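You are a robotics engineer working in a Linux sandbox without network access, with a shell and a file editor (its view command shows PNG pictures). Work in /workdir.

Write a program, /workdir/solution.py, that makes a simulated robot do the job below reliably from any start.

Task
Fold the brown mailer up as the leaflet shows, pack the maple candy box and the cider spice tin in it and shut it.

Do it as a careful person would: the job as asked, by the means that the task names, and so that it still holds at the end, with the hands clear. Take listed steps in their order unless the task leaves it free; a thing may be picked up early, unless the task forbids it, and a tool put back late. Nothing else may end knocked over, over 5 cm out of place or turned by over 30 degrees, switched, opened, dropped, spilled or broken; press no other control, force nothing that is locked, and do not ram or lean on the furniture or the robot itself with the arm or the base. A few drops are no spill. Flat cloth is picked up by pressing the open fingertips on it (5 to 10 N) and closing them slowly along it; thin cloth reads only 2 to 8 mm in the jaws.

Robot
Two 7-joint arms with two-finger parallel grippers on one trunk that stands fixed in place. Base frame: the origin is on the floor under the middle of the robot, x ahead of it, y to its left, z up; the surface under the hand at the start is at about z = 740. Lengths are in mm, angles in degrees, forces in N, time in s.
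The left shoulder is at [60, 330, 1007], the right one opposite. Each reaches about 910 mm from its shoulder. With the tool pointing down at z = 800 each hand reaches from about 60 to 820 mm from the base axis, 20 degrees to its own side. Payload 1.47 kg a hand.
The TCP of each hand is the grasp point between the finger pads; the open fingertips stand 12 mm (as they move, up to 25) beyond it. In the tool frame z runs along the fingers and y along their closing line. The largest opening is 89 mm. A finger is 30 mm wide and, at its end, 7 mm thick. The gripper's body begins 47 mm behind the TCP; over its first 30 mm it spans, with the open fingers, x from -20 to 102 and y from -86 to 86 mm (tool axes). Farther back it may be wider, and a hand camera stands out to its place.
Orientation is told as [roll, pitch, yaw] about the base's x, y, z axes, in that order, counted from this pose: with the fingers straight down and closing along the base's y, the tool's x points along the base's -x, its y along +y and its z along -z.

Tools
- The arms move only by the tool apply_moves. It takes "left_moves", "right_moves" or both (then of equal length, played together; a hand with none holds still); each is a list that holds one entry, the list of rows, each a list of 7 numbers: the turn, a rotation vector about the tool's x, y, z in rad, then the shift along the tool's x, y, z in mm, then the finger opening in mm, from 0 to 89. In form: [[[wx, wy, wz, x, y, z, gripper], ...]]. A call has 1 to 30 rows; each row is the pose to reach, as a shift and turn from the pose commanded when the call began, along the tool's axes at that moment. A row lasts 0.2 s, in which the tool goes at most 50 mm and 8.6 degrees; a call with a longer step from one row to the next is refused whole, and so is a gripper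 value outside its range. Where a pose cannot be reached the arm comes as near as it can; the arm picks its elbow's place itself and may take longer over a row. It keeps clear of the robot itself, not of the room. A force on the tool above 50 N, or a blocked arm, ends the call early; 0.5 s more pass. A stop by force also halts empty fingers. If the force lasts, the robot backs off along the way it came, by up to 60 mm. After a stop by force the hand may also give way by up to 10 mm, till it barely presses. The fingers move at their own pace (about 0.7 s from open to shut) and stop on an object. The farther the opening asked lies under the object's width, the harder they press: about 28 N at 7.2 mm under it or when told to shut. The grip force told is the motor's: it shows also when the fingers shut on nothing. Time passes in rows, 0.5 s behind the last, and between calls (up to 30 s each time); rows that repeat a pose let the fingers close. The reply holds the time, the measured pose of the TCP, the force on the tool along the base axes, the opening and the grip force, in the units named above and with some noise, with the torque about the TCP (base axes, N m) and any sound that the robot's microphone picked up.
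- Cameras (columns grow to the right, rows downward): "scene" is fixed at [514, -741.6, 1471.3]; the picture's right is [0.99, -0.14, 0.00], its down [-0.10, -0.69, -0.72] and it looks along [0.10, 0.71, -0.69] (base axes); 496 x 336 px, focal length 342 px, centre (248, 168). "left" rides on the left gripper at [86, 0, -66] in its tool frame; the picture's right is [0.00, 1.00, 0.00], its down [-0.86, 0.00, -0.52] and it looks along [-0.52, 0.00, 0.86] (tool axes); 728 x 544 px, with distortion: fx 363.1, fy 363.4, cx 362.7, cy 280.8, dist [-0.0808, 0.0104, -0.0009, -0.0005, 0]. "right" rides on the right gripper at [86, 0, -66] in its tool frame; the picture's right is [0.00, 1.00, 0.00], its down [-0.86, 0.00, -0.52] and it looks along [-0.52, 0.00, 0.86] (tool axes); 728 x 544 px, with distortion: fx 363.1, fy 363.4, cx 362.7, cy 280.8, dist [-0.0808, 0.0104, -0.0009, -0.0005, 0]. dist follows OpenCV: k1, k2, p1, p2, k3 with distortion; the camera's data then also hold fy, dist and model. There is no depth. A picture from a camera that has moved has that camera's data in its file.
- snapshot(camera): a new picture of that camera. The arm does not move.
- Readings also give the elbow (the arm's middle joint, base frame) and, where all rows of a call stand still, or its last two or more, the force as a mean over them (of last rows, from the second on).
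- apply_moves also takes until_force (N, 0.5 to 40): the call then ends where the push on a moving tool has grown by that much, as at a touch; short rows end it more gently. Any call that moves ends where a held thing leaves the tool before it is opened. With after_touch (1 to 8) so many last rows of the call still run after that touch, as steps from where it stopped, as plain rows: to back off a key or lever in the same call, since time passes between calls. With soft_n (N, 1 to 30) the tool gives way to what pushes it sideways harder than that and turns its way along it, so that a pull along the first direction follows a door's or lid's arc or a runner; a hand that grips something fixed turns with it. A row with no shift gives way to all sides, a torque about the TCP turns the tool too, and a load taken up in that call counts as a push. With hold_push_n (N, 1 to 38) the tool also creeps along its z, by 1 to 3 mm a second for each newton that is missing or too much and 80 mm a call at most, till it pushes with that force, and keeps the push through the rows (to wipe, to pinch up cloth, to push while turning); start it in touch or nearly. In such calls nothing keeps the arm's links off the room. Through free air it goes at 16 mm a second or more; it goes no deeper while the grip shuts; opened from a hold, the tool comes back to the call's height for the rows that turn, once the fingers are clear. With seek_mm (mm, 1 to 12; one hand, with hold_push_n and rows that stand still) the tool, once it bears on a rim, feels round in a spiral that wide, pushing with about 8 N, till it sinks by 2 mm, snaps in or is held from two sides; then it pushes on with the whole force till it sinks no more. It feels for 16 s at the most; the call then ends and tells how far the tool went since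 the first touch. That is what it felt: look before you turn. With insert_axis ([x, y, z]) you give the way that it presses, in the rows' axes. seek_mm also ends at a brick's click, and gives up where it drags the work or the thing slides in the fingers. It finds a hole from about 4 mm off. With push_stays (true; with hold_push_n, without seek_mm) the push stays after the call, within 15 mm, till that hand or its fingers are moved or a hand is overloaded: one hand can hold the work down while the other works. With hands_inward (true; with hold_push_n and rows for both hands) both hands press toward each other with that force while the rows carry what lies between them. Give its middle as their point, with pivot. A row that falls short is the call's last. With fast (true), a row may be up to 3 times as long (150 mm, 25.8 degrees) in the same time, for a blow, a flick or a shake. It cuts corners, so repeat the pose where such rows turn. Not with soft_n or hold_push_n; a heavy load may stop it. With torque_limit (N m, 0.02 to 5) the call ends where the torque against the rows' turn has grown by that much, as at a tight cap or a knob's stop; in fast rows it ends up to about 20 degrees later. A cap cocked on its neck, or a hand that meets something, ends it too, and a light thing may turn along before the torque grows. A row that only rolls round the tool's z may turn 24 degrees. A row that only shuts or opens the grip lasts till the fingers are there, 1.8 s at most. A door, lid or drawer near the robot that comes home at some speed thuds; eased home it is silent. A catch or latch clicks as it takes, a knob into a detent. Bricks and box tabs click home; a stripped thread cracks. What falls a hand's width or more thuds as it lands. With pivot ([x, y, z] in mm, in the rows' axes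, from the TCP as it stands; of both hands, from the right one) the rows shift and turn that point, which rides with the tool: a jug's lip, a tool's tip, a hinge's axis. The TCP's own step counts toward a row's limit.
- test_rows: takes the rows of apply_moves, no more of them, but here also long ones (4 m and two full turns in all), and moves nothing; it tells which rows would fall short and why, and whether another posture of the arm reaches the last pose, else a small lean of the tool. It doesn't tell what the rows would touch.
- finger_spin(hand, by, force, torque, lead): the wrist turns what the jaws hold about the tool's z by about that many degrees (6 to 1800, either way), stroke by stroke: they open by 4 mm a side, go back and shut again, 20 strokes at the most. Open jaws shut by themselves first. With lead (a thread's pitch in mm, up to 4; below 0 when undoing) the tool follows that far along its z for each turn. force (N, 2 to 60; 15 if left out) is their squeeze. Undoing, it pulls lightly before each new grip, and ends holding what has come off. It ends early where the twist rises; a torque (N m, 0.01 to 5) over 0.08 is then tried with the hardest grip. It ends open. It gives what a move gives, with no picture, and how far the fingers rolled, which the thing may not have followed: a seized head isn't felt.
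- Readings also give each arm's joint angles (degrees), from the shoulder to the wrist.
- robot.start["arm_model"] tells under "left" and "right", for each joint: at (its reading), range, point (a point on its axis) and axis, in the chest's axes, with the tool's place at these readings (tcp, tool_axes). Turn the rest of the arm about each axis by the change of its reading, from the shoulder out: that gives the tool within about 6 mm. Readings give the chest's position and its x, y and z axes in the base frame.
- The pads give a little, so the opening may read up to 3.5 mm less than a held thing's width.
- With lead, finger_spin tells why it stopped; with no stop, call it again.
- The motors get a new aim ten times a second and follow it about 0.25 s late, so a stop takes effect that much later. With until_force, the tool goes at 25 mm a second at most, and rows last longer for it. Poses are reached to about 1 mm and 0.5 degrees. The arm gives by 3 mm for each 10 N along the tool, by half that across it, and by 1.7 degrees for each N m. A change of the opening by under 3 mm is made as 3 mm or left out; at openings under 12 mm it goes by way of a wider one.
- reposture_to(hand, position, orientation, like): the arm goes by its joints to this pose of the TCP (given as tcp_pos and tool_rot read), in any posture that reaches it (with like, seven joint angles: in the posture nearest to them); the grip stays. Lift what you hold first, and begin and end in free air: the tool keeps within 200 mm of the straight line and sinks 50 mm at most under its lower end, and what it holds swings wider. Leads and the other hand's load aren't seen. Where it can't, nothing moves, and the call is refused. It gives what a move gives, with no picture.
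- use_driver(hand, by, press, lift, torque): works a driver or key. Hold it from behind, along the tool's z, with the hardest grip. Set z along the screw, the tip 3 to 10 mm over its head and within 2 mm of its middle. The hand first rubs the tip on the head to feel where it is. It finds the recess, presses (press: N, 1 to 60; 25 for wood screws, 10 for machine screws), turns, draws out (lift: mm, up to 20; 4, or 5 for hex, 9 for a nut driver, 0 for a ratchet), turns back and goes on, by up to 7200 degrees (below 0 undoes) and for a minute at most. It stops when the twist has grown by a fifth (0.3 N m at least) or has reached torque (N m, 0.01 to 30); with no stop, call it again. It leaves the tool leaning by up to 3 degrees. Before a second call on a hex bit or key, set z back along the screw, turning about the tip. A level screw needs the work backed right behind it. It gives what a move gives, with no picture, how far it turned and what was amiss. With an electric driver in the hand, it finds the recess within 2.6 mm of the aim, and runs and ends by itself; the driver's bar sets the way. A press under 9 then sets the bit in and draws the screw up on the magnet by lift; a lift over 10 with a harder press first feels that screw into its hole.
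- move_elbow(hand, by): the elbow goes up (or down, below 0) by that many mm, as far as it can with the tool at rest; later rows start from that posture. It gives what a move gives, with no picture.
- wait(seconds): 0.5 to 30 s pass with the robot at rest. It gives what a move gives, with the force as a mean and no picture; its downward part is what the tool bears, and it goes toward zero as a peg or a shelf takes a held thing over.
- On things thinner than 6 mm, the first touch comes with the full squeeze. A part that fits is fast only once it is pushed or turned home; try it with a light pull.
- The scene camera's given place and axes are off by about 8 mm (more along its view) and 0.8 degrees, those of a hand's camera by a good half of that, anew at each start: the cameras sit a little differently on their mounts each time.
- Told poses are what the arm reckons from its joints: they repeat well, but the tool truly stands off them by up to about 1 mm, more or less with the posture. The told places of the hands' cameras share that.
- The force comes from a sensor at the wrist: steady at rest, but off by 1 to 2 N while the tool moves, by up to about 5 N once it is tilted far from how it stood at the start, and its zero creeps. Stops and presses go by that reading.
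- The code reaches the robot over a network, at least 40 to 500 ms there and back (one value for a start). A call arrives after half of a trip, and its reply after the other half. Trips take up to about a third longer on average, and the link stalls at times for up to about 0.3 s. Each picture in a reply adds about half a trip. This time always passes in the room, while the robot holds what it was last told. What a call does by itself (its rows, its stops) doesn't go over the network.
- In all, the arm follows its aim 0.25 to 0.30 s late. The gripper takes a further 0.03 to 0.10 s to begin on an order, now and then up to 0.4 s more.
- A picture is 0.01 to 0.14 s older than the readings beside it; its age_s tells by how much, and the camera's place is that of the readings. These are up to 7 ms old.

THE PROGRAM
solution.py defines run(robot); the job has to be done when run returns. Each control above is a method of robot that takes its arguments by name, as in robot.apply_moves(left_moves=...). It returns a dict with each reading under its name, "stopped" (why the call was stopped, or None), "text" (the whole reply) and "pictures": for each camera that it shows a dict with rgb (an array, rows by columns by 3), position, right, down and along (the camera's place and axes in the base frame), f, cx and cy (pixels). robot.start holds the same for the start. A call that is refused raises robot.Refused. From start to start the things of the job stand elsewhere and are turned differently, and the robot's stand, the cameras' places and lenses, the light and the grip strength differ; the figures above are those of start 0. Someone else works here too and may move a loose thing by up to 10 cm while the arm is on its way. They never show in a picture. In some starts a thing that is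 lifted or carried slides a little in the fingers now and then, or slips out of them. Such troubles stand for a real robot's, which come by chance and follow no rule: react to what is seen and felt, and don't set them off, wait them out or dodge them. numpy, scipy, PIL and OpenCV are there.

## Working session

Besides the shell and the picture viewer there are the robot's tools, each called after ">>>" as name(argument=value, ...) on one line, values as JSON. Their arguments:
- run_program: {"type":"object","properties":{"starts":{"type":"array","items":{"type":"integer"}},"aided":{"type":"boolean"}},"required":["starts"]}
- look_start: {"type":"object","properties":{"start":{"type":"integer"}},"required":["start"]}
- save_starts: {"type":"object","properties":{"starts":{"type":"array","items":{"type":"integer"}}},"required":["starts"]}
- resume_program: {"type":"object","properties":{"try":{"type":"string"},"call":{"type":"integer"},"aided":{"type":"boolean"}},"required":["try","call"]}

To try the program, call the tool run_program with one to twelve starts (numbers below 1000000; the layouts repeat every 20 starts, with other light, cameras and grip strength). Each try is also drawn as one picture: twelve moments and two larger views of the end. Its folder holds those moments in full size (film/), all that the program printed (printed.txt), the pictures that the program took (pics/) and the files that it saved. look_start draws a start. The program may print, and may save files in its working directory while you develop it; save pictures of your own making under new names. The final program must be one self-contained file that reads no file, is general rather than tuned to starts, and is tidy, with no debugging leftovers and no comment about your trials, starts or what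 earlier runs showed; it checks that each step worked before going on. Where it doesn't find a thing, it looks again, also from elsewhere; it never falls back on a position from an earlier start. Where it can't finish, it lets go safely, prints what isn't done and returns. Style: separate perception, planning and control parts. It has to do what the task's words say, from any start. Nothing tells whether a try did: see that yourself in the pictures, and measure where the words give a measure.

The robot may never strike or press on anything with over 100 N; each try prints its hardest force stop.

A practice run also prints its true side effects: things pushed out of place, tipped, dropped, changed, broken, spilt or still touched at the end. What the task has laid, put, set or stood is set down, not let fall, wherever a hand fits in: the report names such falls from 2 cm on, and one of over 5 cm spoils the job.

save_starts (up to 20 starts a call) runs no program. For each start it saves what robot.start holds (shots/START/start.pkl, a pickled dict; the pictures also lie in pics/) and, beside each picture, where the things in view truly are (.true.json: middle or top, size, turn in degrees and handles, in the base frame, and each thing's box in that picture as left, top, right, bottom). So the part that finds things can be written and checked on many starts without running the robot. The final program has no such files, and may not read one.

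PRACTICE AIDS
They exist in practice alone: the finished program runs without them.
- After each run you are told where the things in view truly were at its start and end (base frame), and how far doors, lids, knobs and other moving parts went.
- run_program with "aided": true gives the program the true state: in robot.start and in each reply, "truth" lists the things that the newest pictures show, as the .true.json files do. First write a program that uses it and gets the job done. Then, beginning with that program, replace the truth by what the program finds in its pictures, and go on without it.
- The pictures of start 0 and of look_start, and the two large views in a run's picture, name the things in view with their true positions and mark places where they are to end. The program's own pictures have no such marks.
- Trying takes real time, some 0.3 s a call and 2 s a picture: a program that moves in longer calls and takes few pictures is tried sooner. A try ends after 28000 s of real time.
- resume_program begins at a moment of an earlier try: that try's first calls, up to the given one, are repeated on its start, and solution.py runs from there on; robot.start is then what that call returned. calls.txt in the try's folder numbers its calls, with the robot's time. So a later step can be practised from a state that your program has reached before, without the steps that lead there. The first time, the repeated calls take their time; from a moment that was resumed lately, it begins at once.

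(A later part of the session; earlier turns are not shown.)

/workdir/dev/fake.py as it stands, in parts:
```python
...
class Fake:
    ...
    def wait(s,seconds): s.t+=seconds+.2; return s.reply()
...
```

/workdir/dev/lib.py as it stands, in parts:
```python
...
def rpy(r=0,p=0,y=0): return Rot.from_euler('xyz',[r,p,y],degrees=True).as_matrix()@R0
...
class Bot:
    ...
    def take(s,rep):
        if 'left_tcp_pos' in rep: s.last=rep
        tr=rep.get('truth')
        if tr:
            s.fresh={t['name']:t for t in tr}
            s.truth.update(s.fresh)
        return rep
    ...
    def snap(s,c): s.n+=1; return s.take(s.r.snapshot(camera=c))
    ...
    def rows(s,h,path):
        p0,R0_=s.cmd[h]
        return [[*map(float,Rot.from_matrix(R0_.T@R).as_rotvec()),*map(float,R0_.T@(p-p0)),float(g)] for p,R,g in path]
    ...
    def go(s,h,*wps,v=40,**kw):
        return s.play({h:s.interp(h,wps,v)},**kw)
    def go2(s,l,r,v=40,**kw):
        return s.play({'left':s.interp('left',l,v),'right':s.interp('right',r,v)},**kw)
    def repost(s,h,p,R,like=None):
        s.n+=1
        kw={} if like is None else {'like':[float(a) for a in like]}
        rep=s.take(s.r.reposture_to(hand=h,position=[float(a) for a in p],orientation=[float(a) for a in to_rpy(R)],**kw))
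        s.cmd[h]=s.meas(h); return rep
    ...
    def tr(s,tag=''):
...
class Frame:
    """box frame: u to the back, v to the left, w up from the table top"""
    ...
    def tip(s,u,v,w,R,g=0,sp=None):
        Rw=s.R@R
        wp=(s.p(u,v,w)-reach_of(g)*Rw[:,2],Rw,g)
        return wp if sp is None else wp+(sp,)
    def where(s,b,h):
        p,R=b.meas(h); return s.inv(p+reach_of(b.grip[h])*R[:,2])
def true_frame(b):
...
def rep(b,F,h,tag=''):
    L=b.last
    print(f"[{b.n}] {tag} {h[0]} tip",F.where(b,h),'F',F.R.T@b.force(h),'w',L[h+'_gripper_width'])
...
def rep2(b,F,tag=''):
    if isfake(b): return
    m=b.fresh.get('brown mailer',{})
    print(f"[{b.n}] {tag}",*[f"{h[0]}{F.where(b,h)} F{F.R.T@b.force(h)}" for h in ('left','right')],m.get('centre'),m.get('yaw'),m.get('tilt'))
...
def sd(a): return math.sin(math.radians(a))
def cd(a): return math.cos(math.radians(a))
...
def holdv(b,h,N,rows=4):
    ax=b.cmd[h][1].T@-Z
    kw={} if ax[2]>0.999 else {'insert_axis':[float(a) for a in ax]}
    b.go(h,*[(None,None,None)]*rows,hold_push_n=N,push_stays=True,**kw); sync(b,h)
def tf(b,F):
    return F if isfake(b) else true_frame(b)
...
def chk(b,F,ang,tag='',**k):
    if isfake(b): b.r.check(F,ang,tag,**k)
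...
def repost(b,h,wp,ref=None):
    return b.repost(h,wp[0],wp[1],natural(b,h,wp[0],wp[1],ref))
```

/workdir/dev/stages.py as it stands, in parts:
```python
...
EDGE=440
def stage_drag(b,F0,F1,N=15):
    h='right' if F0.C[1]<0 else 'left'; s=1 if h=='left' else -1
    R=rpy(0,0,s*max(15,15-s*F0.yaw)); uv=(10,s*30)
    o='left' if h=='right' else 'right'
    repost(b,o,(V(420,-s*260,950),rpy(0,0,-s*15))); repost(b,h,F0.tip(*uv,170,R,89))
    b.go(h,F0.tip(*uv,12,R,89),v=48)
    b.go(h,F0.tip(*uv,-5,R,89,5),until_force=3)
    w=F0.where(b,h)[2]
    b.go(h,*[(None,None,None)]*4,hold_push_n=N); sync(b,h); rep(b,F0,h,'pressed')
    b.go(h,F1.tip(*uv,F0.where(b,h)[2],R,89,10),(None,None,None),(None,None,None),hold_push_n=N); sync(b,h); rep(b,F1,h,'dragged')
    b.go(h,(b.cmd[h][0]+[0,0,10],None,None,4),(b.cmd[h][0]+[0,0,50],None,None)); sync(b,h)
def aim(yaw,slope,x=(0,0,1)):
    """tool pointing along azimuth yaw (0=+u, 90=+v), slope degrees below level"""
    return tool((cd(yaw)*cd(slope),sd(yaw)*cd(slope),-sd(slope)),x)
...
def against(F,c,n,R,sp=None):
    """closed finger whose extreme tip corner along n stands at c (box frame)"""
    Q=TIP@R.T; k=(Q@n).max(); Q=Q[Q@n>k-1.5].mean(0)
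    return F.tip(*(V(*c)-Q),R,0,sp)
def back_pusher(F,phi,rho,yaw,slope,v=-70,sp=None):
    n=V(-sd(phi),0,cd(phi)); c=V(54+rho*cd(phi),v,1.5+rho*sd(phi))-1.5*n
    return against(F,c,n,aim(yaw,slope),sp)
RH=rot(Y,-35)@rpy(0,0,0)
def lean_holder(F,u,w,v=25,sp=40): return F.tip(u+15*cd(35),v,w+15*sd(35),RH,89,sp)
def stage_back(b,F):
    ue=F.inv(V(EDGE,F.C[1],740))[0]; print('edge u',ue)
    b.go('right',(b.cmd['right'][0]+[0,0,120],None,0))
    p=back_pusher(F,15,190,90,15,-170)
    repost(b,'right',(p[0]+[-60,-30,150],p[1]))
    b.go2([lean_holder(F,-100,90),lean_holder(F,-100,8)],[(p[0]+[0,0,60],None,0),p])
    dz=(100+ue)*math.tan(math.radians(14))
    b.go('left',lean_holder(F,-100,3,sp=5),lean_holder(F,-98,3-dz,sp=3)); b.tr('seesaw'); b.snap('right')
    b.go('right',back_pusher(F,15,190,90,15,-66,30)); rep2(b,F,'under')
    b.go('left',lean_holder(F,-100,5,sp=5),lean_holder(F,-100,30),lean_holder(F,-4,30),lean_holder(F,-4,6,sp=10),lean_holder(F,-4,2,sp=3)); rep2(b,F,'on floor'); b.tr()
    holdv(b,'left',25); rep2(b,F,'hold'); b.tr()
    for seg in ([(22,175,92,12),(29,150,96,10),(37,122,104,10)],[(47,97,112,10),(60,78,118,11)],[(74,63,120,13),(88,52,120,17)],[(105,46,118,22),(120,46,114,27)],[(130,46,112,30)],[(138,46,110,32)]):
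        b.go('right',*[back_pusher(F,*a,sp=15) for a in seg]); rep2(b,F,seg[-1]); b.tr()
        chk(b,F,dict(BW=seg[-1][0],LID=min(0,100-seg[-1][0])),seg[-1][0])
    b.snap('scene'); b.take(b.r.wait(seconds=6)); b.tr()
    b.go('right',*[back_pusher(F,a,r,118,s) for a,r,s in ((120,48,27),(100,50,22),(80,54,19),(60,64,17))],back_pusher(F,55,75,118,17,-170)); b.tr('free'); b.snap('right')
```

>>> resume_program(try="017_start0", call=7, aided=true)

```text
start 0: the program ran to its end; ended at 58 s after 31 calls; force stops 0; side effects: none; picture: runs/018_start0/film.png
truly, at the start (base frame, mm): brown mailer middle [600.0, -109.0, 741.0], turned -91.0 degrees; maple candy box middle [568.0, 284.0, 748.0], turned -34.0 degrees; brown mailer inside top [604.0, -109.0, 743.0], turned -91.0 degrees; cider spice tin middle [582.0, -384.0, 748.0], turned -41.0 degrees; brown mailer right front ear middle [516.0, -226.0, 741.0], turned to -0.0 degrees (shut 90.0, open 0.0); brown mailer right inner wall middle [597.0, -302.0, 741.0], turned to 0.0 degrees (shut 90.0, open 0.0); brown mailer right wall top middle [597.0, -270.0, 741.0], turned to 0.0 degrees (shut 90.0, open 0.0); brown mailer right outer wall middle [598.0, -237.0, 741.0], turned to -0.0 degrees (shut 90.0, open 0.0); brown mailer front wall middle [517.0, -108.0, 741.0], turned to 0.0 degrees (shut 90.0, open 0.0); brown mailer right back ear middle [680.0, -229.0, 741.0], turned to 0.0 degrees (shut 90.0, open 0.0); brown mailer back wall middle [684.0, -111.0, 741.0], turned to -0.0 degrees (shut 90.0, open 0.0); brown mailer left front ear middle [520.0, 11.0, 741.0], turned to -0.0 degrees (shut 90.0, open 0.0); brown mailer right lid wing middle [764.0, -221.0, 741.0], turned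 to 0.0 degrees (shut 90.0, open 0.0); brown mailer left inner wall middle [604.0, 84.0, 741.0], turned to 0.0 degrees (shut 90.0, open 0.0); brown mailer left wall top middle [603.0, 52.0, 741.0], turned to 0.0 degrees (shut 90.0, open 0.0); brown mailer left outer wall middle [603.0, 19.0, 741.0], turned to -0.0 degrees (shut 90.0, open 0.0)
truly, at the end (base frame, mm): brown mailer middle [498.0, -28.0, 742.0], turned -98.0 degrees; maple candy box middle [568.0, 284.0, 748.0], turned -34.0 degrees; brown mailer inside top [502.0, -29.0, 743.0], turned -98.0 degrees; cider spice tin middle [582.0, -384.0, 748.0], turned -41.0 degrees; brown mailer front wall middle [416.0, -16.0, 742.0], turned to 0.1 degrees (shut 90.0, open 0.0); brown mailer back wall middle [581.0, -41.0, 742.0], turned to -0.0 degrees (shut 90.0, open 0.0); brown mailer right outer wall middle [480.0, -155.0, 742.0], turned to 0.0 degrees (shut 90.0, open 0.0); brown mailer left outer wall middle [517.0, 98.0, 742.0], turned to 0.0 degrees (shut 90.0, open 0.0); brown mailer right front ear middle [400.0, -134.0, 742.0], turned to 0.0 degrees (shut 90.0, open 0.0); brown mailer left front ear middle [435.0, 101.0, 742.0], turned to 0.0 degrees (shut 90.0, open 0.0); brown mailer right back ear middle [562.0, -158.0, 742.0], turned to 0.1 degrees (shut 90.0, open 0.0); brown mailer left back ear middle [597.0, 77.0, 742.0], turned to 0.1 degrees (shut 90.0, open 0.0); brown mailer right wall top middle [475.0, -188.0, 742.0], turned to 0.0 degrees (shut 90.0, open 0.0); brown mailer left wall top middle [522.0, 131.0, 742.0], turned to 0.0 degrees (shut 90.0, open 0.0); brown mailer lid middle [662.0, -53.0, 741.0], turned to 0.0 degrees (shut 90.0, open 0.0); brown mailer right inner wall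 middle [470.0, -219.0, 742.0], turned to -0.0 degrees (shut 90.0, open 0.0)
truly, parts that move: brown mailer right front ear turns from 90 (shut) to 0 (open) degrees: -0 at the start, -0 to -0 on the way, 0 at the end; brown mailer right inner wall turns from 90 (shut) to 0 (open) degrees: 0 at the start, 0 to 0 on the way, -0 at the end; brown mailer right wall top turns from 90 (shut) to 0 (open) degrees: 0 at the start, 0 to 0 on the way, 0 at the end; brown mailer right outer wall turns from 90 (shut) to 0 (open) degrees: -0 at the start, -0 to -0 on the way, 0 at the end; brown mailer front wall turns from 90 (shut) to 0 (open) degrees: 0 at the start, 0 to 0.1 on the way, 0.1 at the end; brown mailer right back ear turns from 90 (shut) to 0 (open) degrees: 0 at the start, 0 to 0.1 on the way, 0.1 at the end; brown mailer back wall turns from 90 (shut) to 0 (open) degrees: -0 at the start, -0 to -0 on the way, -0 at the end; brown mailer left front ear turns from 90 (shut) to 0 (open) degrees: -0 at the start, -0 to -0 on the way, 0 at the end
frame [487.  -25.8] -4.7
  NOTE 2 ['stopped in row 4 (right hand): touch']
[3] pressed r tip [15.4 -9.9  4.1] F [0.8 0.8 2.9] w 70.0
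[4] dragged r tip [ 15.6 -11.    4.1] F [-1.4  1.   4.4] w 70.4
frame [531.2 -45. ] -5.5
    70 8 10 pos err [-38.8  15. ] 9.5
  NOTE 7 ['stopped in row 4 (right hand): touch']
[8] pressed r tip [15.2 -9.6  4.1] F [-0.8  0.7  3.5] w 70.0
[9] dragged r tip [ 15.7 -10.8   4.1] F [ 1.1 -0.5  4.4] w 70.4
frame [506.6 -33. ] -5.0
    70 8 10 pos err [ 21.6 -13. ] -5.0
  NOTE 12 ['stopped in row 4 (right hand): touch']
[13] pressed r tip [15.4 -9.5  4.2] F [0.1 0.6 3. ] w 70.0
[14] dragged r tip [ 14.8 -11.5   4.1] F [-2.3 -0.3  4.5] w 70.4
frame [532.6 -43. ] -6.6
    70 8 25 pos err [-37.4  17. ] 8.4
  NOTE 17 ['stopped in row 4 (right hand): touch']
[18] pressed r tip [15.2 -9.1  4.1] F [-1.3 -0.2  3.8] w 88.8
[19] dragged r tip [ 15.9 -10.6   4. ] F [ 1.3 -1.2  4.5] w 88.8
frame [508.4 -30.4] -6.1
    89 6 10 pos err [ 23.4 -10.4] -6.1
  NOTE 22 ['stopped in row 4 (right hand): touch']
[23] pressed r tip [16.3 -9.   3.6] F [-1.4 -1.8  8.3] w 71.2
  NOTE 24 ['stopped in row 4 (right hand): the held thing left the tool']
[25] dragged r tip [16.2 -9.8  4. ] F [-3.2  1.   7.8] w 70.8
  SHORT right [-0.7 -1.6 -4.2] 0.2 [17.3, 35.5, 9.9, 100.8, -8.4, 44.4, -118.4]
frame [553.4 -50. ] -8.5
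    70 8 10 hold err [-16.6  10. ] 6.5
  NOTE 28 ['stopped in row 4 (right hand): touch']
[29] pressed r tip [15.8 -8.7  4. ] F [-2.5 -0.8  8.1] w 70.8
[30] dragged r tip [ 18.  -10.1   3.9] F [ 2.  -0.8  5.7] w 70.4
frame [498.4 -28.2] -8.5
    70 16 10 pos err [25.4 -8.2] -8.5
```

```bash
cd /workdir
python3 - <<'E'
s=open('dev/stages.py').read()
i=s.index('def stage_drag'); j=s.index('def aim')
s=s[:i]+'''def stage_slide(b,F0,F1,su=(1,1)):
    H=(('left',1),('right',-1)); Rs={h:rpy(0,0,s*90) for h,s in H}
    def at(F,k,out,w,sp=40):
        h,s=H[k]; return F.tip(su[k]*(55.5+7+out),s*(145+15+1+out),w,Rs[h],0,sp)
    for k,(h,s) in enumerate(H): repost(b,h,at(F0,k,12,170))
    b.go2([at(F0,0,12,10)],[at(F0,1,12,10)])
    w=[]
    for k,(h,s) in enumerate(H):
        b.go(h,at(F0,k,12,-6,5),until_force=4); w.append(F0.where(b,h)[2]); rep(b,F0,h,'table')
    w=[x-1.5 for x in w]
    n=int(max(np.linalg.norm(F1.C-F0.C)/12,abs(F1.yaw-F0.yaw)/3))+1
    Fs=[Frame(*(F0.C+(F1.C-F0.C)*i/n)[:2],F0.yaw+(F1.yaw-F0.yaw)*i/n) for i in range(n+1)]
    b.go2(*[[at(F0,k,12,w[k])]+[at(F,k,0,w[k],20) for F in Fs] for k in (0,1)]); rep2(b,F1,'slid')
    b.go2(*[[at(F1,k,6,w[k]),at(F1,k,6,120)] for k in (0,1)])
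'''+s[j:]
s=s.replace("""    b.go('right',(b.cmd['right'][0]+[0,0,120],None,0))
""","")
s=s.replace("""    b.go2([lean_holder(F,-100,90)""","""    repost(b,'left',lean_holder(F,-100,130))
    b.go2([lean_holder(F,-100,90)""")
open('dev/stages.py','w').write(s)
E
cat > solution.py <<'E'
import sys
sys.path.insert(0,'/workdir/dev')
from stages import *
def run(robot):
    b=Bot(robot); F0=true_frame(b)
    F=Frame(EDGE+33,-20,0)
    stage_slide(b,F0,F)
    F=tf(b,F)
    assert abs(F.C[0]-EDGE-33)<10 and abs(F.yaw)<3
    stage_back(b,F)
E
python3 dev/fake.py 0 | cut -c1-190 | head -14
```

```text
frame [ 600. -109.] -1.1
    #1 repost left [27, 46, -7, 56, 5, 78, -70] err 0
    #2 repost right [8, 30, -5, 82, 3, 68, -86] err 0
    #3 t=8 n=4 l: J2m64 low10pad-1 q[28,54,-7,69,6,58,-71] r: J2m77 low10pad-1 q[8,41,-5,91,4,48,-87] 
    #4 t=9 n=4 l: J2m64 low2pad-1 q[28,54,-6,69,6,57,-71] 
[4] table l tip [ 74.6 173.    2. ] F [0. 0. 0.] w 0.0
    #5 t=10 n=4 r: J2m76 low2pad-1 q[8,42,-4,91,4,47,-87] 
[5] table r tip [  74.6 -172.9    2. ] F [0. 0. 0.] w 0.0
    #6 t=14 n=15 l: J4m62 low0pad-1 q[30,26,-8,119,6,35,-73] r: J4m59 low0pad-1 q[20,24,-3,122,2,34,-74] 
    #7 t=15 n=4 l: J4m63 low0pad-1 q[30,14,-10,114,3,52,-71] r: J4m60 low0pad-1 q[20,12,-4,117,1,51,-74] 
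edge u -33.0
    #8 repost right [-11, 44, -5, 83, 72, 94, -130] err 0
    #9 repost left [52, -5, 1, 143, -58, 33, -79] err 0
    #10 t=23 n=5 l: J4m38 low999 q[51,16,0,139,-87,26,-48] r: J2m44 low7box q[-9,74,-2,54,74,89,-129] 
```

>>> run_program(starts=[0], aided=true)

```text
start 0: the program ran to its end; ended at 47 s after 25 calls; force stops 1, the hardest at 55 N; side effects: gift box is still touched; picture: runs/019_start0/film.png
truly, at the start (base frame, mm): brown mailer middle [600.0, -109.0, 741.0], turned -91.0 degrees; maple candy box middle [568.0, 284.0, 748.0], turned -34.0 degrees; brown mailer inside top [604.0, -109.0, 743.0], turned -91.0 degrees; cider spice tin middle [582.0, -384.0, 748.0], turned -41.0 degrees; brown mailer right front ear middle [516.0, -226.0, 741.0], turned to -0.0 degrees (shut 90.0, open 0.0); brown mailer right inner wall middle [597.0, -302.0, 741.0], turned to 0.0 degrees (shut 90.0, open 0.0); brown mailer right wall top middle [597.0, -270.0, 741.0], turned to 0.0 degrees (shut 90.0, open 0.0); brown mailer right outer wall middle [598.0, -237.0, 741.0], turned to -0.0 degrees (shut 90.0, open 0.0); brown mailer front wall middle [517.0, -108.0, 741.0], turned to 0.0 degrees (shut 90.0, open 0.0); brown mailer right back ear middle [680.0, -229.0, 741.0], turned to 0.0 degrees (shut 90.0, open 0.0); brown mailer back wall middle [684.0, -111.0, 741.0], turned to -0.0 degrees (shut 90.0, open 0.0); brown mailer left front ear middle [520.0, 11.0, 741.0], turned to -0.0 degrees (shut 90.0, open 0.0); brown mailer right lid wing middle [764.0, -221.0, 741.0], turned to 0.0 degrees (shut 90.0, open 0.0); brown mailer left inner wall middle [604.0, 84.0, 741.0], turned to 0.0 degrees (shut 90.0, open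 0.0); brown mailer left wall top middle [603.0, 52.0, 741.0], turned to 0.0 degrees (shut 90.0, open 0.0); brown mailer left outer wall middle [603.0, 19.0, 741.0], turned to -0.0 degrees (shut 90.0, open 0.0)
truly, at the end (base frame, mm): brown mailer middle [450.0, -12.0, 741.0], turned -104.0 degrees; maple candy box middle [568.0, 284.0, 748.0], turned -34.0 degrees; brown mailer inside top [454.0, -13.0, 743.0], turned -104.0 degrees; cider spice tin middle [582.0, -384.0, 748.0], turned -41.0 degrees; brown mailer back wall middle [531.0, -32.0, 742.0], turned to 0.8 degrees (shut 90.0, open 0.0); brown mailer right lid wing middle [543.0, -146.0, 794.0], turned to -0.8 degrees (shut 90.0, open 0.0); brown mailer lid middle [568.0, -41.0, 794.0], turned to 79.5 degrees (shut 90.0, open 0.0); brown mailer front wall middle [369.0, 7.0, 741.0], turned to -1.1 degrees (shut 90.0, open 0.0); brown mailer left outer wall middle [480.0, 112.0, 742.0], turned to 0.0 degrees (shut 90.0, open 0.0); brown mailer left back ear middle [558.0, 84.0, 742.0], turned to 0.2 degrees (shut 90.0, open 0.0); brown mailer right back ear middle [502.0, -147.0, 742.0], turned to 1.3 degrees (shut 90.0, open 0.0); brown mailer left lid wing middle [594.0, 65.0, 794.0], turned to -1.3 degrees (shut 90.0, open 0.0); brown mailer left wall top middle [488.0, 144.0, 742.0], turned to 0.0 degrees (shut 90.0, open 0.0); brown mailer left front ear middle [398.0, 122.0, 741.0], turned to 0.0 degrees (shut 90.0, open 0.0); brown mailer right outer wall middle [420.0, -137.0, 742.0], turned to 0.0 degrees (shut 90.0, open 0.0); brown mailer tuck flap middle [587.0, -45.0, 869.0], turned to -14.4 degrees (shut 90.0, open 0.0)
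truly, parts that move: brown mailer right front ear turns from 90 (shut) to 0 (open) degrees: -0 at the start, -0 to -0 on the way, 0 at the end; brown mailer right inner wall turns from 90 (shut) to 0 (open) degrees: 0 at the start, 0 to 0 on the way, 0 at the end; brown mailer right wall top turns from 90 (shut) to 0 (open) degrees: 0 at the start, 0 to 0 on the way, 0 at the end; brown mailer right outer wall turns from 90 (shut) to 0 (open) degrees: -0 at the start, -0 to 0.1 on the way, 0 at the end; brown mailer front wall turns from 90 (shut) to 0 (open) degrees: 0 at the start, -1.2 to 0 on the way, -1.1 at the end; brown mailer right back ear turns from 90 (shut) to 0 (open) degrees: 0 at the start, 0 to 1.4 on the way, 1.3 at the end; brown mailer back wall turns from 90 (shut) to 0 (open) degrees: -0 at the start, -0.3 to 10 on the way, 0.8 at the end; brown mailer left front ear turns from 90 (shut) to 0 (open) degrees: -0 at the start, -0 to -0 on the way, 0 at the end
.0, 749.0] -90.0 14
[14] on floor l[10.  25.1 13.9] F[-0.6  1.1  6.1] r[249.6 -62.9  33.5] F[-0.4 -0.3 -0.8] [471.0, -21.0, 743.0] -90.0 3
[14]  FW=-1 BW=7 LFE=0 LBE=0 RBE=0 LO=0 LT=0 LI=0 RO=0 LID=6 RW=0 TF=0 ([471.0, -21.0, 743.0], -90.0, 3)
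[15] hold l[10.7 24.1 11.9] F[-4.4  4.6 25.2] r[249.5 -62.7  34.2] F[ 0.  -0.3 -0.9] [471.0, -21.0, 741.0] -90.0 0
[15]  FW=-1 BW=10 LFE=0 RFE=0 LBE=0 RBE=0 LO=0 LT=0 RO=0 LID=8 RW=0 TF=1 ([471.0, -21.0, 741.0], -90.0, 0)
[16] (37, 122, 104, 10) l[10.  23.5 11.4] F[-4.8  3.9 24.9] r[169.7 -65.5  70.1] F[12.6 -2.9 15. ] [470.0, -22.0, 741.0] -91.0 0
[16]  FW=-1 BW=-0 LFE=0 LBE=0 RBE=0 LO=0 LT=0 RO=0 LID=58 LW=0 RW=-2 TF=1 ([470.0, -22.0, 741.0], -91.0, 0)
[17] (60, 78, 118, 11) l[10.  23.5 11.5] F[-2.7  2.6 23. ] r[113.1 -63.1  79.8] F[ 5.2 -8.7 45.8] [470.0, -22.0, 742.0] -91.0 0
[17]  FW=-1 BW=-0 LFE=0 LBE=0 RBE=1 LO=0 LT=0 RO=0 LID=94 LW=0 RW=-12 TF=1 ([470.0, -22.0, 742.0], -91.0, 0)
  NOTE 18 ['stops so far: 1, the hardest at 55 N', 'stopped in row 3 (right hand): the force on the tool passed its limit at 55 N (the readings are from after the stop)']
[18] (88, 52, 120, 17) l[10.2 23.  12.1] F[-1.6  0.1  3.6] r[105.1 -63.4  78. ] F[ 1.5 -0.3  1.3] [470.0, -22.0, 741.0] -91.0 0
[18]  FW=-1 BW=4 LFE=0 LBE=0 RBE=1 LO=0 LT=0 RO=0 LID=96 LW=0 RW=2 TF=1 ([470.0, -22.0, 741.0], -91.0, 0)
  NOTE 19 ['stops so far: 1, the hardest at 55 N']
[19] (120, 46, 114, 27) l[ 8.9 23.6 12.4] F[-5.3  3.6  5.1] r[ 42.1 -59.   58.8] F[ 7.5 -1.2  7.5] [451.0, -14.0, 741.0] -101.0 0
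[19]  FW=-1 BW=-0 LFE=0 LBE=0 RBE=1 LO=0 RO=0 RT=0 LID=131 LW=0 RW=2 TF=-11 ([451.0, -14.0, 741.0], -101.0, 0)
  NOTE 20 ['stops so far: 1, the hardest at 55 N']
[20] (130, 46, 112, 30) l[ 8.8 23.3 12.4] F[-5.7  2.8  4.5] r[ 37.6 -58.6  57.1] F[ 9.  -1.5 13.4] [450.0, -13.0, 741.0] -103.0 0
[20]  FW=-1 BW=-0 LBE=0 RBE=1 LO=0 LT=0 RO=0 RT=0 LID=132 LW=0 RW=2 TF=-15 ([450.0, -13.0, 741.0], -103.0, 0)
  NOTE 21 ['stops so far: 1, the hardest at 55 N']
[21] (138, 46, 110, 32) l[ 8.6 23.  12.2] F[-5.2  1.9  4.6] r[ 34.2 -57.6  54.4] F[10.2 -0.2 16. ] [450.0, -12.0, 741.0] -103.0 0
[21]  FW=-1 BW=-0 LBE=0 RBE=1 LO=-0 LT=0 RO=0 RT=0 LID=136 LW=-1 RW=1 TF=-27 ([450.0, -12.0, 741.0], -103.0, 0)
[22]  FW=-1 BW=-0 LBE=0 RBE=1 LO=-0 LT=0 RO=0 RT=0 LID=137 LW=-4 RW=-1 TF=-30 ([450.0, -12.0, 741.0], -103.0, 0)
  NOTE 23 ['stops so far: 1, the hardest at 55 N']
[23] free FW=-1 BW=1 LFE=0 LBE=0 RBE=1 LO=0 LT=0 RO=0 LID=80 LW=-1 RW=-1 TF=-14 ([450.0, -12.0, 741.0], -104.0, 0)
```

```bash
cd /workdir
head -14 runs/019_start0/printed.txt | cut -c1-200; for r in 011 012 013; do echo == $r; grep -E "FW=|F\[|tip" runs/${r}_start0/printed.txt | cut -c1-150 | tail -32; done
```

```text
frame [ 600. -109.] -1.1
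  NOTE 4 ['stopped in row 4 (left hand): touch']
[4] table l tip [ 74.7 173.    1.5] F [0.2 0.1 0.3] w 0.0
  NOTE 5 ['stopped in row 4 (right hand): touch']
[5] table r tip [  74.9 -174.2    1. ] F [-0.1  0.1  0.5] w 0.0
[6] slid l[ 62.1 160.8   1.3] F[ 1.2 -1.5  2.1] r[  62.7 -161.3    1. ] F[ 1.7 -2.7  5.4] [473.0, -21.0, 742.0] -90.0 0
frame [473.  -21.3] 0.0
edge u -33.0
[11] seesaw FW=-1 BW=-0 LFE=0 RFE=0 LBE=0 RBE=0 LO=0 LT=0 LI=0 RO=0 RW=0 TF=0 ([471.0, -21.0, 750.0], -90.0, 15)
[13] under l[-85.7  25.1  -4.6] F[-0.1 -1.2  0.4] r[249.9 -63.6  33.9] F[-0.2 -0.3  0. ] [471.0, -21.0, 749.0] -90.0 14
[14] on floor l[10.  25.1 13.9] F[-0.6  1.1  6.1] r[249.6 -62.9  33.5] F[-0.4 -0.3 -0.8] [471.0, -21.0, 743.0] -90.0 3
[14]  FW=-1 BW=7 LFE=0 LBE=0 RBE=0 LO=0 LT=0 LI=0 RO=0 LID=6 RW=0 TF=0 ([471.0, -21.0, 743.0], -90.0, 3)
[15] hold l[10.7 24.1 11.9] F[-4.4  4.6 25.2] r[249.5 -62.7  34.2] F[ 0.  -0.3 -0.9] [471.0, -21.0, 741.0] -90.0 0
[15]  FW=-1 BW=10 LFE=0 RFE=0 LBE=0 RBE=0 LO=0 LT=0 RO=0 LID=8 RW=0 TF=1 ([471.0, -21.0, 741.0], -90.0, 0)
== 011
[4]  l[ 3.2 84.   3.8] F[-9.3  4.6 29.9] r[-100.9  -80.2   50.4] F[-0.   0.1 -0.1] [602.0, -110.0, 741.0] -91.0 0
[7] ('pad4', np.float64(4.9)) l[ 3.6 83.9  3.7] F[-7.9  4.1 29.5] r[-69.7 -79.3   4.9] F[ 0.   0.  -0.1] [602.0, -110.0, 741.0] -91.0 0
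[8]  l[ 4.4 83.6  3.7] F[-5.9  3.3 27.9] r[-64.1 -80.6   4.3] F[-5.7 -1.3  2.4] [603.0, -110.0, 741.0] -91.0 0
[9] 0.7 l[ 4.2 83.6  3.7] F[-5.4  3.  28.5] r[-63.8 -80.9   5.3] F[-4.2 -1.2 -0.5] [604.0, -110.0, 742.0] -91.0 0
[10] 2.3 l[ 4.2 83.6  3.7] F[-5.5  3.1 28.3] r[-63.5 -80.8   7. ] F[-3.9 -1.2 -0.8] [604.0, -110.0, 742.0] -91.0 0
[11] 0.6 l[ 4.3 83.5  3.7] F[-4.9  2.8 28.2] r[-61.3 -80.4  11.4] F[-0.1  0.1  0. ] [604.0, -110.0, 741.0] -91.0 0
[12] 0.6 l[ 4.3 83.5  3.7] F[-5.4  2.6 28.2] r[-57.4 -80.4  24.2] F[0.1 0.  0. ] [604.0, -110.0, 741.0] -91.0 0
[16] ('pad12', np.float64(12.0)) l[ 4.6 83.3  3.7] F[-6.6  3.3 29.9] r[-68.3 -79.4  11.9] F[-0.2  0.2 -0.1] [604.0, -110.0, 741.0] -91.0 0
[17]  l[ 4.8 83.4  3.6] F[-5.6  3.1 29.5] r[-62.8 -80.   11. ] F[-6.3 -1.1  2.7] [605.0, -110.0, 741.0] -90.0 0
[18] 0.6 l[ 4.8 83.3  3.6] F[-5.6  3.3 29.7] r[-62.7 -80.3  11.8] F[-4.4 -0.9 -0.8] [605.0, -110.0, 742.0] -90.0 0
[19] 3.1 l[ 4.8 83.3  3.6] F[-5.7  3.5 30.1] r[-62.4 -80.3  14.4] F[-4.  -1.  -1.1] [605.0, -110.0, 742.0] -90.0 0
[20] 6.0 l[ 4.9 83.3  3.6] F[-5.4  2.9 29.3] r[-61.6 -80.4  18. ] F[-3.3 -0.4 -1.7] [605.0, -110.0, 742.0] -90.0 0
[21] 0.4 l[ 4.9 83.2  3.6] F[-5.5  2.9 29.8] r[-56.8 -80.2  31.6] F[-0.1 -0.   0. ] [605.0, -110.0, 741.0] -90.0 0
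== 012
[9]  l[37.6 43.   3.8] F[-7.4  4.  20.9] r[-177.3 -178.4  141.2] F[-0.2 -0.1  0. ] [528.0, -79.0, 741.0] -91.0 0
== 013
```

```bash
cd /workdir; tail -22 runs/012_start0/printed.txt | cut -c1-130; echo; head -24 runs/013_start0/printed.txt | cut -c1-130
```

```text
[9]  l[37.6 43.   3.8] F[-7.4  4.  20.9] r[-177.3 -178.4  141.2] F[-0.2 -0.1  0. ] [528.0, -79.0, 741.0] -91.0 0
[10]  t=22.3 r [404.6, -118.8, 728.5] err [-1.3 -0.5 -0.1] rot [0.0, -34.8, -1.3] F [-1.2, 0.3, -0.2] w 0.0 J [151, -34, -118, 149
-15 FW 4.6 F [-0.7 -0.3 -1.2] 1.4 [529.0, -79.0, 741.0] 0
-5 FW 7.6 F [-1.6 -0.2 -2.3] 2.8 [529.0, -79.0, 742.0] 0
5 FW 10.8 F [-2.  -0.2 -3. ] 3.6 [530.0, -80.0, 742.0] 1
20 FW 14.8 F [-4.1 -1.3 -3.9] 5.6 [530.0, -80.0, 744.0] 3
-20 FW 1.4 F [-0.2 -0.  -0.1] 0.2 [530.0, -80.0, 741.0] 0
40 FW 30.3 F [-4.7 -0.8 -2.9] 5.5 [531.0, -80.0, 743.0] 2
60 FW 49.8 F [-3.7 -0.6 -2.3] 4.3 [531.0, -80.0, 742.0] 0
10 FW 22.2 F [-0.1  0.1 -0.1] 0.1 [531.0, -80.0, 741.0] 0
75 FW 62.5 F [-5.4 -0.  -0.3] 5.4 [532.0, -80.0, 742.0] 0
90 FW 77.6 F [-5.1  0.4  1.1] 5.2 [532.0, -80.0, 741.0] 0
60 FW 52.6 F [-0.9 -0.3 -0.3] 0.9 [532.0, -80.0, 741.0] 0
30 FW 37.0 F [-0.2 -0.  -0.1] 0.2 [532.0, -80.0, 741.0] 0
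100 FW 87.9 F [-4.6 -0.   1.9] 5.0 [532.0, -80.0, 741.0] 0
110 FW 97.8 F [-4.4 -0.1  2.1] 4.9 [532.0, -80.0, 741.0] 0
60 FW 52.7 F [-0.4  0.2 -0.3] 0.5 [532.0, -80.0, 741.0] 0
120 FW 108.7 F [-3.6  0.   3. ] 4.7 [532.0, -80.0, 741.0] 0
130 FW 119.3 F [-3.1 -0.1  3.6] 4.8 [532.0, -80.0, 741.0] 0
100 FW 89.7 F [-1.7 -0.5  0. ] 1.7 [532.0, -80.0, 741.0] 0
60 FW 59.7 F [-0.2  0.1  0. ] 0.2 [532.0, -80.0, 741.0] 0
20s 59.7

130 30 FW 127.8 F [-3.1 -0.5  1.9] 3.6 [532.0, -80.0, 741.0] 0
50 0 FW 75.7 F [-0.2 -0.4 -0.1] 0.2 [532.0, -80.0, 741.0] 0
150 0 FW 139.2 F [-7.7 -0.9  3.2] 8.3 [539.0, -83.0, 741.0] 0
60 0 FW 78.5 F [-0.1  0.1  0. ] 0.1 [539.0, -83.0, 741.0] 0
165 0 FW 143.7 F [-10.1  -2.1   8.3] 13.0 [544.0, -85.0, 741.0] 0
60 0 FW 81.1 F [-0.3 -0.   0.1] 0.3 [544.0, -85.0, 741.0] 0
175 0 FW 146.4 F [-12.9  -5.5  20.7] 24.4 [545.0, -85.0, 741.0] 0
180 0 FW 148.1 F [-14.3  -6.2  28. ] 31.4 [545.0, -85.0, 741.0] 0
60 0 FW 84.9 F [-0.3 -0.   0.2] 0.4 [545.0, -85.0, 741.0] 0
185 0 FW 150.7 F [-12.9  -6.9  34.3] 36.6 [545.0, -85.0, 741.0] 0
190 0 FW 160.5 F [-9.  -6.3 33.3] 34.5 [545.0, -85.0, 741.0] 0
60 0 FW 90.3 F [-0.3 -0.   0. ] 0.3 [545.0, -85.0, 741.0] 0
190 30 FW 160.9 F [-8.2 -5.6 33.4] 34.4 [545.0, -85.0, 741.0] 0
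60 0 FW 96.5 F [-0.5  0.1  0.1] 0.5 [545.0, -85.0, 741.0] 0
60 30 FW 96.5 F [-0.3  0.1  0. ] 0.3 [545.0, -85.0, 741.0] 0
```

```bash
cd /workdir
python3 - <<'E'
s=open('dev/stages.py').read()
s=s.replace("return against(F,c,n,aim(yaw,slope),sp)","a=max(phi,90); return against(F,c,n,aim(yaw,slope,(sd(a),0,-cd(a))),sp)")
i=s.index("    for seg in ([(22")
s=s[:i]+'''def stage_back2(b,F):
    for seg in ([(22,190,91,15),(30,190,93,15),(40,190,95,15),(50,190,97,15)],[(60,190,100,15),(70,190,103,15),(80,190,106,15),(88,190,108,15)],[(88,120,108,17)],[(90,70,108,20)],[(92,46,108,22)],[(105,46,106,24),(120,46,104,27)],[(130,46,102,30)],[(138,46,100,32)]):
        b.go('right',*[back_pusher(F,*a,sp=20) for a in seg]); rep2(b,F,seg[-1]); b.tr()
        chk(b,F,dict(BW=seg[-1][0],LID=min(0,100-seg[-1][0])),seg[-1][0])
    b.snap('scene'); b.take(b.r.wait(seconds=6)); b.tr()
    b.go('right',*[back_pusher(F,a,r,108,s) for a,r,s in ((120,48,27),(100,50,22),(80,54,19),(60,64,17))],back_pusher(F,55,75,108,17,-170)); b.tr('free'); b.snap('right')
'''
open('dev/stages.py','w').write(s)
E
cat > solution.py <<'E'
import sys
sys.path.insert(0,'/workdir/dev')
from stages import *
def run(robot):
    b=Bot(robot); F0=true_frame(b)
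    F=Frame(EDGE+33,-20,0)
    stage_slide(b,F0,F)
    F=tf(b,F)
    assert abs(F.C[0]-EDGE-33)<10 and abs(F.yaw)<3
    stage_back(b,F); F=tf(b,F); stage_back2(b,F)
E
python3 dev/fake.py 0 | cut -c1-170 | tail -n +12
```

```text
    #8 repost right [-15, 44, 1, 82, 69, 92, -38] err 0
    #9 repost left [52, -5, 1, 143, -58, 33, -79] err 0
    #10 t=23 n=5 l: J4m38 low999 q[51,16,0,139,-87,26,-48] r: J2m44 low13knuckle1 q[-11,74,3,53,70,88,-38] 
    #11 t=25 n=7 l: J4m42 low999 q[51,20,-1,137,-92,26,-43] 
    #12 t=27 n=4 r: J2m45 low13knuckle1 q[-3,71,6,59,73,78,-38] 
    #13 t=30 n=13 l: J4m41 low2pad-1 q[45,25,-5,126,-87,20,-57] 
    #14 t=31 n=4 l: J4m55 low2pad-1 q[45,25,-5,126,-87,20,-57] 
    #15 t=34 n=8 r: J2m49 low24knuckle1 q[-4,52,5,78,70,84,-37] 
      chk 50 l.pad-1/FL:-1 l.cam/FW:4 r.pad-1/TF:2
    #16 t=36 n=8 r: J2m68 low118knuckle1 q[-5,34,5,98,64,92,-39] 
      chk 88 l.pad-1/FL:-1 l.cam/FW:4 r.pad-1/TF:-0
    #17 t=38 n=4 r: J2m78 low98knuckle1 q[-3,40,4,98,63,87,-44] 
      chk 88 l.pad-1/FL:-1 l.cam/FW:4 r.pad-1/LID:-0 r.pad1/RW:5
    #18 t=39 n=3 r: J2m74 low52knuckle1 q[-2,44,4,98,63,83,-47] gap68knuckle-1/pad1
      chk 90 l.pad-1/FL:-1 l.cam/FW:4 r.pad1/BW:3 r.pad-1/LID:0 r.pad1/RW:5
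    #19 t=40 n=2 r: J2m73 low31knuckle1 q[-1,45,3,99,62,80,-49] gap62pad-1/pad1
      chk 92 l.pad-1/FL:-1 l.cam/FW:4 r.pad-1/BW:0 r.pad-1/LID:4
    #20 t=42 n=4 r: J4m71 low34knuckle1 q[-1,37,5,110,64,71,-78] gap43knuckle-1/pad-1
      chk 120 l.pad-1/FL:-1 l.cam/FW:4 r.pad-1/BW:0 r.pad-1/LID:5 r.body/RW:-1
    #21 t=43 n=2 r: J4m66 low33pad1 q[0,33,6,115,65,66,-87] gap40knuckle-1/pad-1
      chk 130 l.pad-1/FL:-1 l.cam/FW:4 l.box/LID:3 r.pad-1/BW:0 r.pad-1/LID:5 r.body/RW:-1
    #22 t=44 n=2 r: J4m63 low29pad1 q[0,31,7,118,67,62,-95] gap37knuckle-1/bar-1
      chk 138 l.pad-1/FL:-1 l.cam/FW:4 l.pad-1/BW:3 l.box/LID:0 l.box/TF:5 r.pad-1/BW:0 r.pad-1/LID:5 r.body/RW:-1
    #23 t=53 n=12 r: J2m61 low20knuckle1 q[-10,57,1,81,58,95,-47] gap39knuckle-1/pad-1
```

```bash
cd /workdir; cat > solution.py <<'E'
import sys
sys.path.insert(0,'/workdir/dev')
from stages import *
def run(robot):
    b=Bot(robot); F=true_frame(b)
    b.go('right',back_pusher(F,20,190,90,15)); holdv(b,'left',25)
    stage_back2(b,F)
E
```

```text
(no output)
```

>>> resume_program(try="019_start0", call=15, aided=true)

```text
start 0: the program ran to its end; ended at 55 s after 14 calls; force stops 0; side effects: gift box is still touched; picture: runs/020_start0/film.png
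truly, at the start (base frame, mm): brown mailer middle [600.0, -109.0, 741.0], turned -91.0 degrees; maple candy box middle [568.0, 284.0, 748.0], turned -34.0 degrees; brown mailer inside top [604.0, -109.0, 743.0], turned -91.0 degrees; cider spice tin middle [582.0, -384.0, 748.0], turned -41.0 degrees; brown mailer right front ear middle [516.0, -226.0, 741.0], turned to -0.0 degrees (shut 90.0, open 0.0); brown mailer right inner wall middle [597.0, -302.0, 741.0], turned to 0.0 degrees (shut 90.0, open 0.0); brown mailer right wall top middle [597.0, -270.0, 741.0], turned to 0.0 degrees (shut 90.0, open 0.0); brown mailer right outer wall middle [598.0, -237.0, 741.0], turned to -0.0 degrees (shut 90.0, open 0.0); brown mailer front wall middle [517.0, -108.0, 741.0], turned to 0.0 degrees (shut 90.0, open 0.0); brown mailer right back ear middle [680.0, -229.0, 741.0], turned to 0.0 degrees (shut 90.0, open 0.0); brown mailer back wall middle [684.0, -111.0, 741.0], turned to -0.0 degrees (shut 90.0, open 0.0); brown mailer left front ear middle [520.0, 11.0, 741.0], turned to -0.0 degrees (shut 90.0, open 0.0); brown mailer right lid wing middle [764.0, -221.0, 741.0], turned to 0.0 degrees (shut 90.0, open 0.0); brown mailer left inner wall middle [604.0, 84.0, 741.0], turned to 0.0 degrees (shut 90.0, open 0.0); brown mailer left wall top middle [603.0, 52.0, 741.0], turned to 0.0 degrees (shut 90.0, open 0.0); brown mailer left outer wall middle [603.0, 19.0, 741.0], turned to -0.0 degrees (shut 90.0, open 0.0)
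truly, at the end (base frame, mm): brown mailer middle [470.0, -22.0, 741.0], turned -91.0 degrees; maple candy box middle [568.0, 284.0, 748.0], turned -34.0 degrees; brown mailer inside top [474.0, -22.0, 743.0], turned -91.0 degrees; cider spice tin middle [582.0, -384.0, 748.0], turned -41.0 degrees; brown mailer back wall middle [535.0, -23.0, 769.0], turned to 68.7 degrees (shut 90.0, open 0.0); brown mailer right back ear middle [532.0, -141.0, 768.0], turned to 0.0 degrees (shut 90.0, open 0.0); brown mailer right lid wing middle [570.0, -132.0, 843.0], turned to 1.5 degrees (shut 90.0, open 0.0); brown mailer front wall middle [387.0, -21.0, 741.0], turned to -1.1 degrees (shut 90.0, open 0.0); brown mailer left outer wall middle [471.0, 106.0, 742.0], turned to 0.0 degrees (shut 90.0, open 0.0); brown mailer left back ear middle [536.0, 96.0, 768.0], turned to 0.0 degrees (shut 90.0, open 0.0); brown mailer lid middle [571.0, -23.0, 842.0], turned to -8.6 degrees (shut 90.0, open 0.0); brown mailer left front ear middle [389.0, 98.0, 741.0], turned to 0.0 degrees (shut 90.0, open 0.0); brown mailer right inner wall middle [467.0, -215.0, 742.0], turned to 0.0 degrees (shut 90.0, open 0.0); brown mailer right wall top middle [468.0, -183.0, 742.0], turned to 0.0 degrees (shut 90.0, open 0.0); brown mailer left wall top middle [472.0, 139.0, 742.0], turned to 0.0 degrees (shut 90.0, open 0.0); brown mailer right outer wall middle [468.0, -150.0, 742.0], turned to 0.0 degrees (shut 90.0, open 0.0)
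truly, parts that move: brown mailer right front ear turns from 90 (shut) to 0 (open) degrees: -0 at the start, -0 to -0 on the way, 0 at the end; brown mailer right inner wall turns from 90 (shut) to 0 (open) degrees: 0 at the start, 0 to 0 on the way, 0 at the end; brown mailer right wall top turns from 90 (shut) to 0 (open) degrees: 0 at the start, 0 to 0 on the way, 0 at the end; brown mailer right outer wall turns from 90 (shut) to 0 (open) degrees: -0 at the start, -0 to -0 on the way, 0 at the end; brown mailer front wall turns from 90 (shut) to 0 (open) degrees: 0 at the start, -1.2 to 0 on the way, -1.1 at the end; brown mailer right back ear turns from 90 (shut) to 0 (open) degrees: 0 at the start, 0 to 0 on the way, 0 at the end; brown mailer back wall turns from 90 (shut) to 0 (open) degrees: -0 at the start, -0.3 to 125.3 on the way, 68.7 at the end; brown mailer left front ear turns from 90 (shut) to 0 (open) degrees: -0 at the start, -0 to -0 on the way, 0 at the end
frame [471.2 -21.4] 0.3
[3] (50, 190, 97, 15) l[12.4 23.9 11.9] F[-4.3  4.1 24.8] r[191.3 -64.7 132.7] F[ 1.   0.4 -0.4] [471.0, -21.0, 741.0] -90.0 0
[3]  FW=-1 BW=40 LFE=0 LBE=0 RBE=0 LO=0 LT=0 RO=0 LID=12 LW=0 RW=0 TF=2 ([471.0, -21.0, 741.0], -90.0, 0)
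[4] (88, 190, 108, 15) l[12.5 23.9 11.9] F[-4.   3.8 24.6] r[ 77.2 -64.6 190.6] F[ 1.1  0.6 -0.6] [471.0, -21.0, 741.0] -90.0 0
[4]  FW=-1 BW=81 LFE=0 LBE=0 RBE=0 LO=0 LT=0 RO=0 LID=10 LW=0 RW=0 TF=2 ([471.0, -21.0, 741.0], -90.0, 0)
[5] (88, 120, 108, 17) l[12.5 23.9 11.9] F[-4.   4.3 25.2] r[ 74.2 -64.2 120.4] F[1.4 0.2 0.9] [471.0, -21.0, 741.0] -90.0 0
[5]  FW=-1 BW=85 LFE=0 LBE=0 RBE=0 LO=0 LT=0 RO=0 LID=7 LW=0 RW=0 TF=1 ([471.0, -21.0, 741.0], -90.0, 0)
[6] (90, 70, 108, 20) l[12.5 23.8 11.9] F[-3.7  3.7 24.4] r[ 70.8 -65.   71. ] F[2.3 0.2 1.9] [471.0, -21.0, 741.0] -90.0 0
[6]  FW=-1 BW=89 LFE=0 LBE=0 RBE=0 LO=0 LT=0 RO=0 RT=0 LID=2 LW=0 RW=0 ([471.0, -21.0, 741.0], -90.0, 0)
[7] (92, 46, 108, 22) l[12.5 23.8 11.9] F[-3.9  3.7 24.6] r[ 69.2 -66.   47.8] F[3.4 0.2 2.3] [471.0, -21.0, 741.0] -90.0 0
[7]  FW=-1 BW=91 LFE=0 LBE=0 RBE=0 LO=0 LT=0 RO=0 RT=0 LID=1 LW=0 RW=0 ([471.0, -21.0, 741.0], -90.0, 0)
[8] (120, 46, 104, 27) l[12.7 23.5 11.7] F[-4.9  4.1 25.1] r[ 48.3 -64.5  48.8] F[5.3 0.7 2.8] [471.0, -22.0, 741.0] -90.0 0
[8]  FW=-1 BW=115 LFE=0 LBE=0 RBE=0 LO=0 RO=0 RT=0 RI=0 LID=-4 LW=0 RW=0 ([471.0, -22.0, 741.0], -90.0, 0)
[9] (130, 46, 102, 30) l[12.4 23.2 11.8] F[-4.7  3.4 23.6] r[ 42.8 -63.9  49.4] F[9.2 0.8 5.4] [470.0, -22.0, 741.0] -91.0 0
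[9]  FW=-1 BW=119 LFE=0 LBE=0 RBE=0 LO=0 RO=0 RT=0 RI=0 LID=-11 LW=0 RW=0 ([470.0, -22.0, 741.0], -91.0, 0)
[10] (138, 46, 100, 32) l[12.3 23.1 11.7] F[-5.3  3.7 24. ] r[ 38.4 -63.5  49. ] F[ 9.6  0.6 10.4] [470.0, -22.0, 741.0] -91.0 0
[10]  FW=-1 BW=124 LFE=0 LBE=0 RBE=0 LO=0 RO=0 RT=0 RI=0 LID=-19 LW=0 RW=2 ([470.0, -22.0, 741.0], -91.0, 0)
[11]  FW=-1 BW=125 LFE=0 LBE=0 RBE=0 LO=0 RO=0 RT=0 RI=0 LID=-22 LW=0 RW=2 ([470.0, -22.0, 741.0], -91.0, 0)
[12] free FW=-1 BW=69 LFE=0 LBE=0 RBE=0 LO=0 LT=0 RO=0 RT=0 RI=0 LID=-9 RW=2 ([470.0, -22.0, 741.0], -91.0, 0)
```

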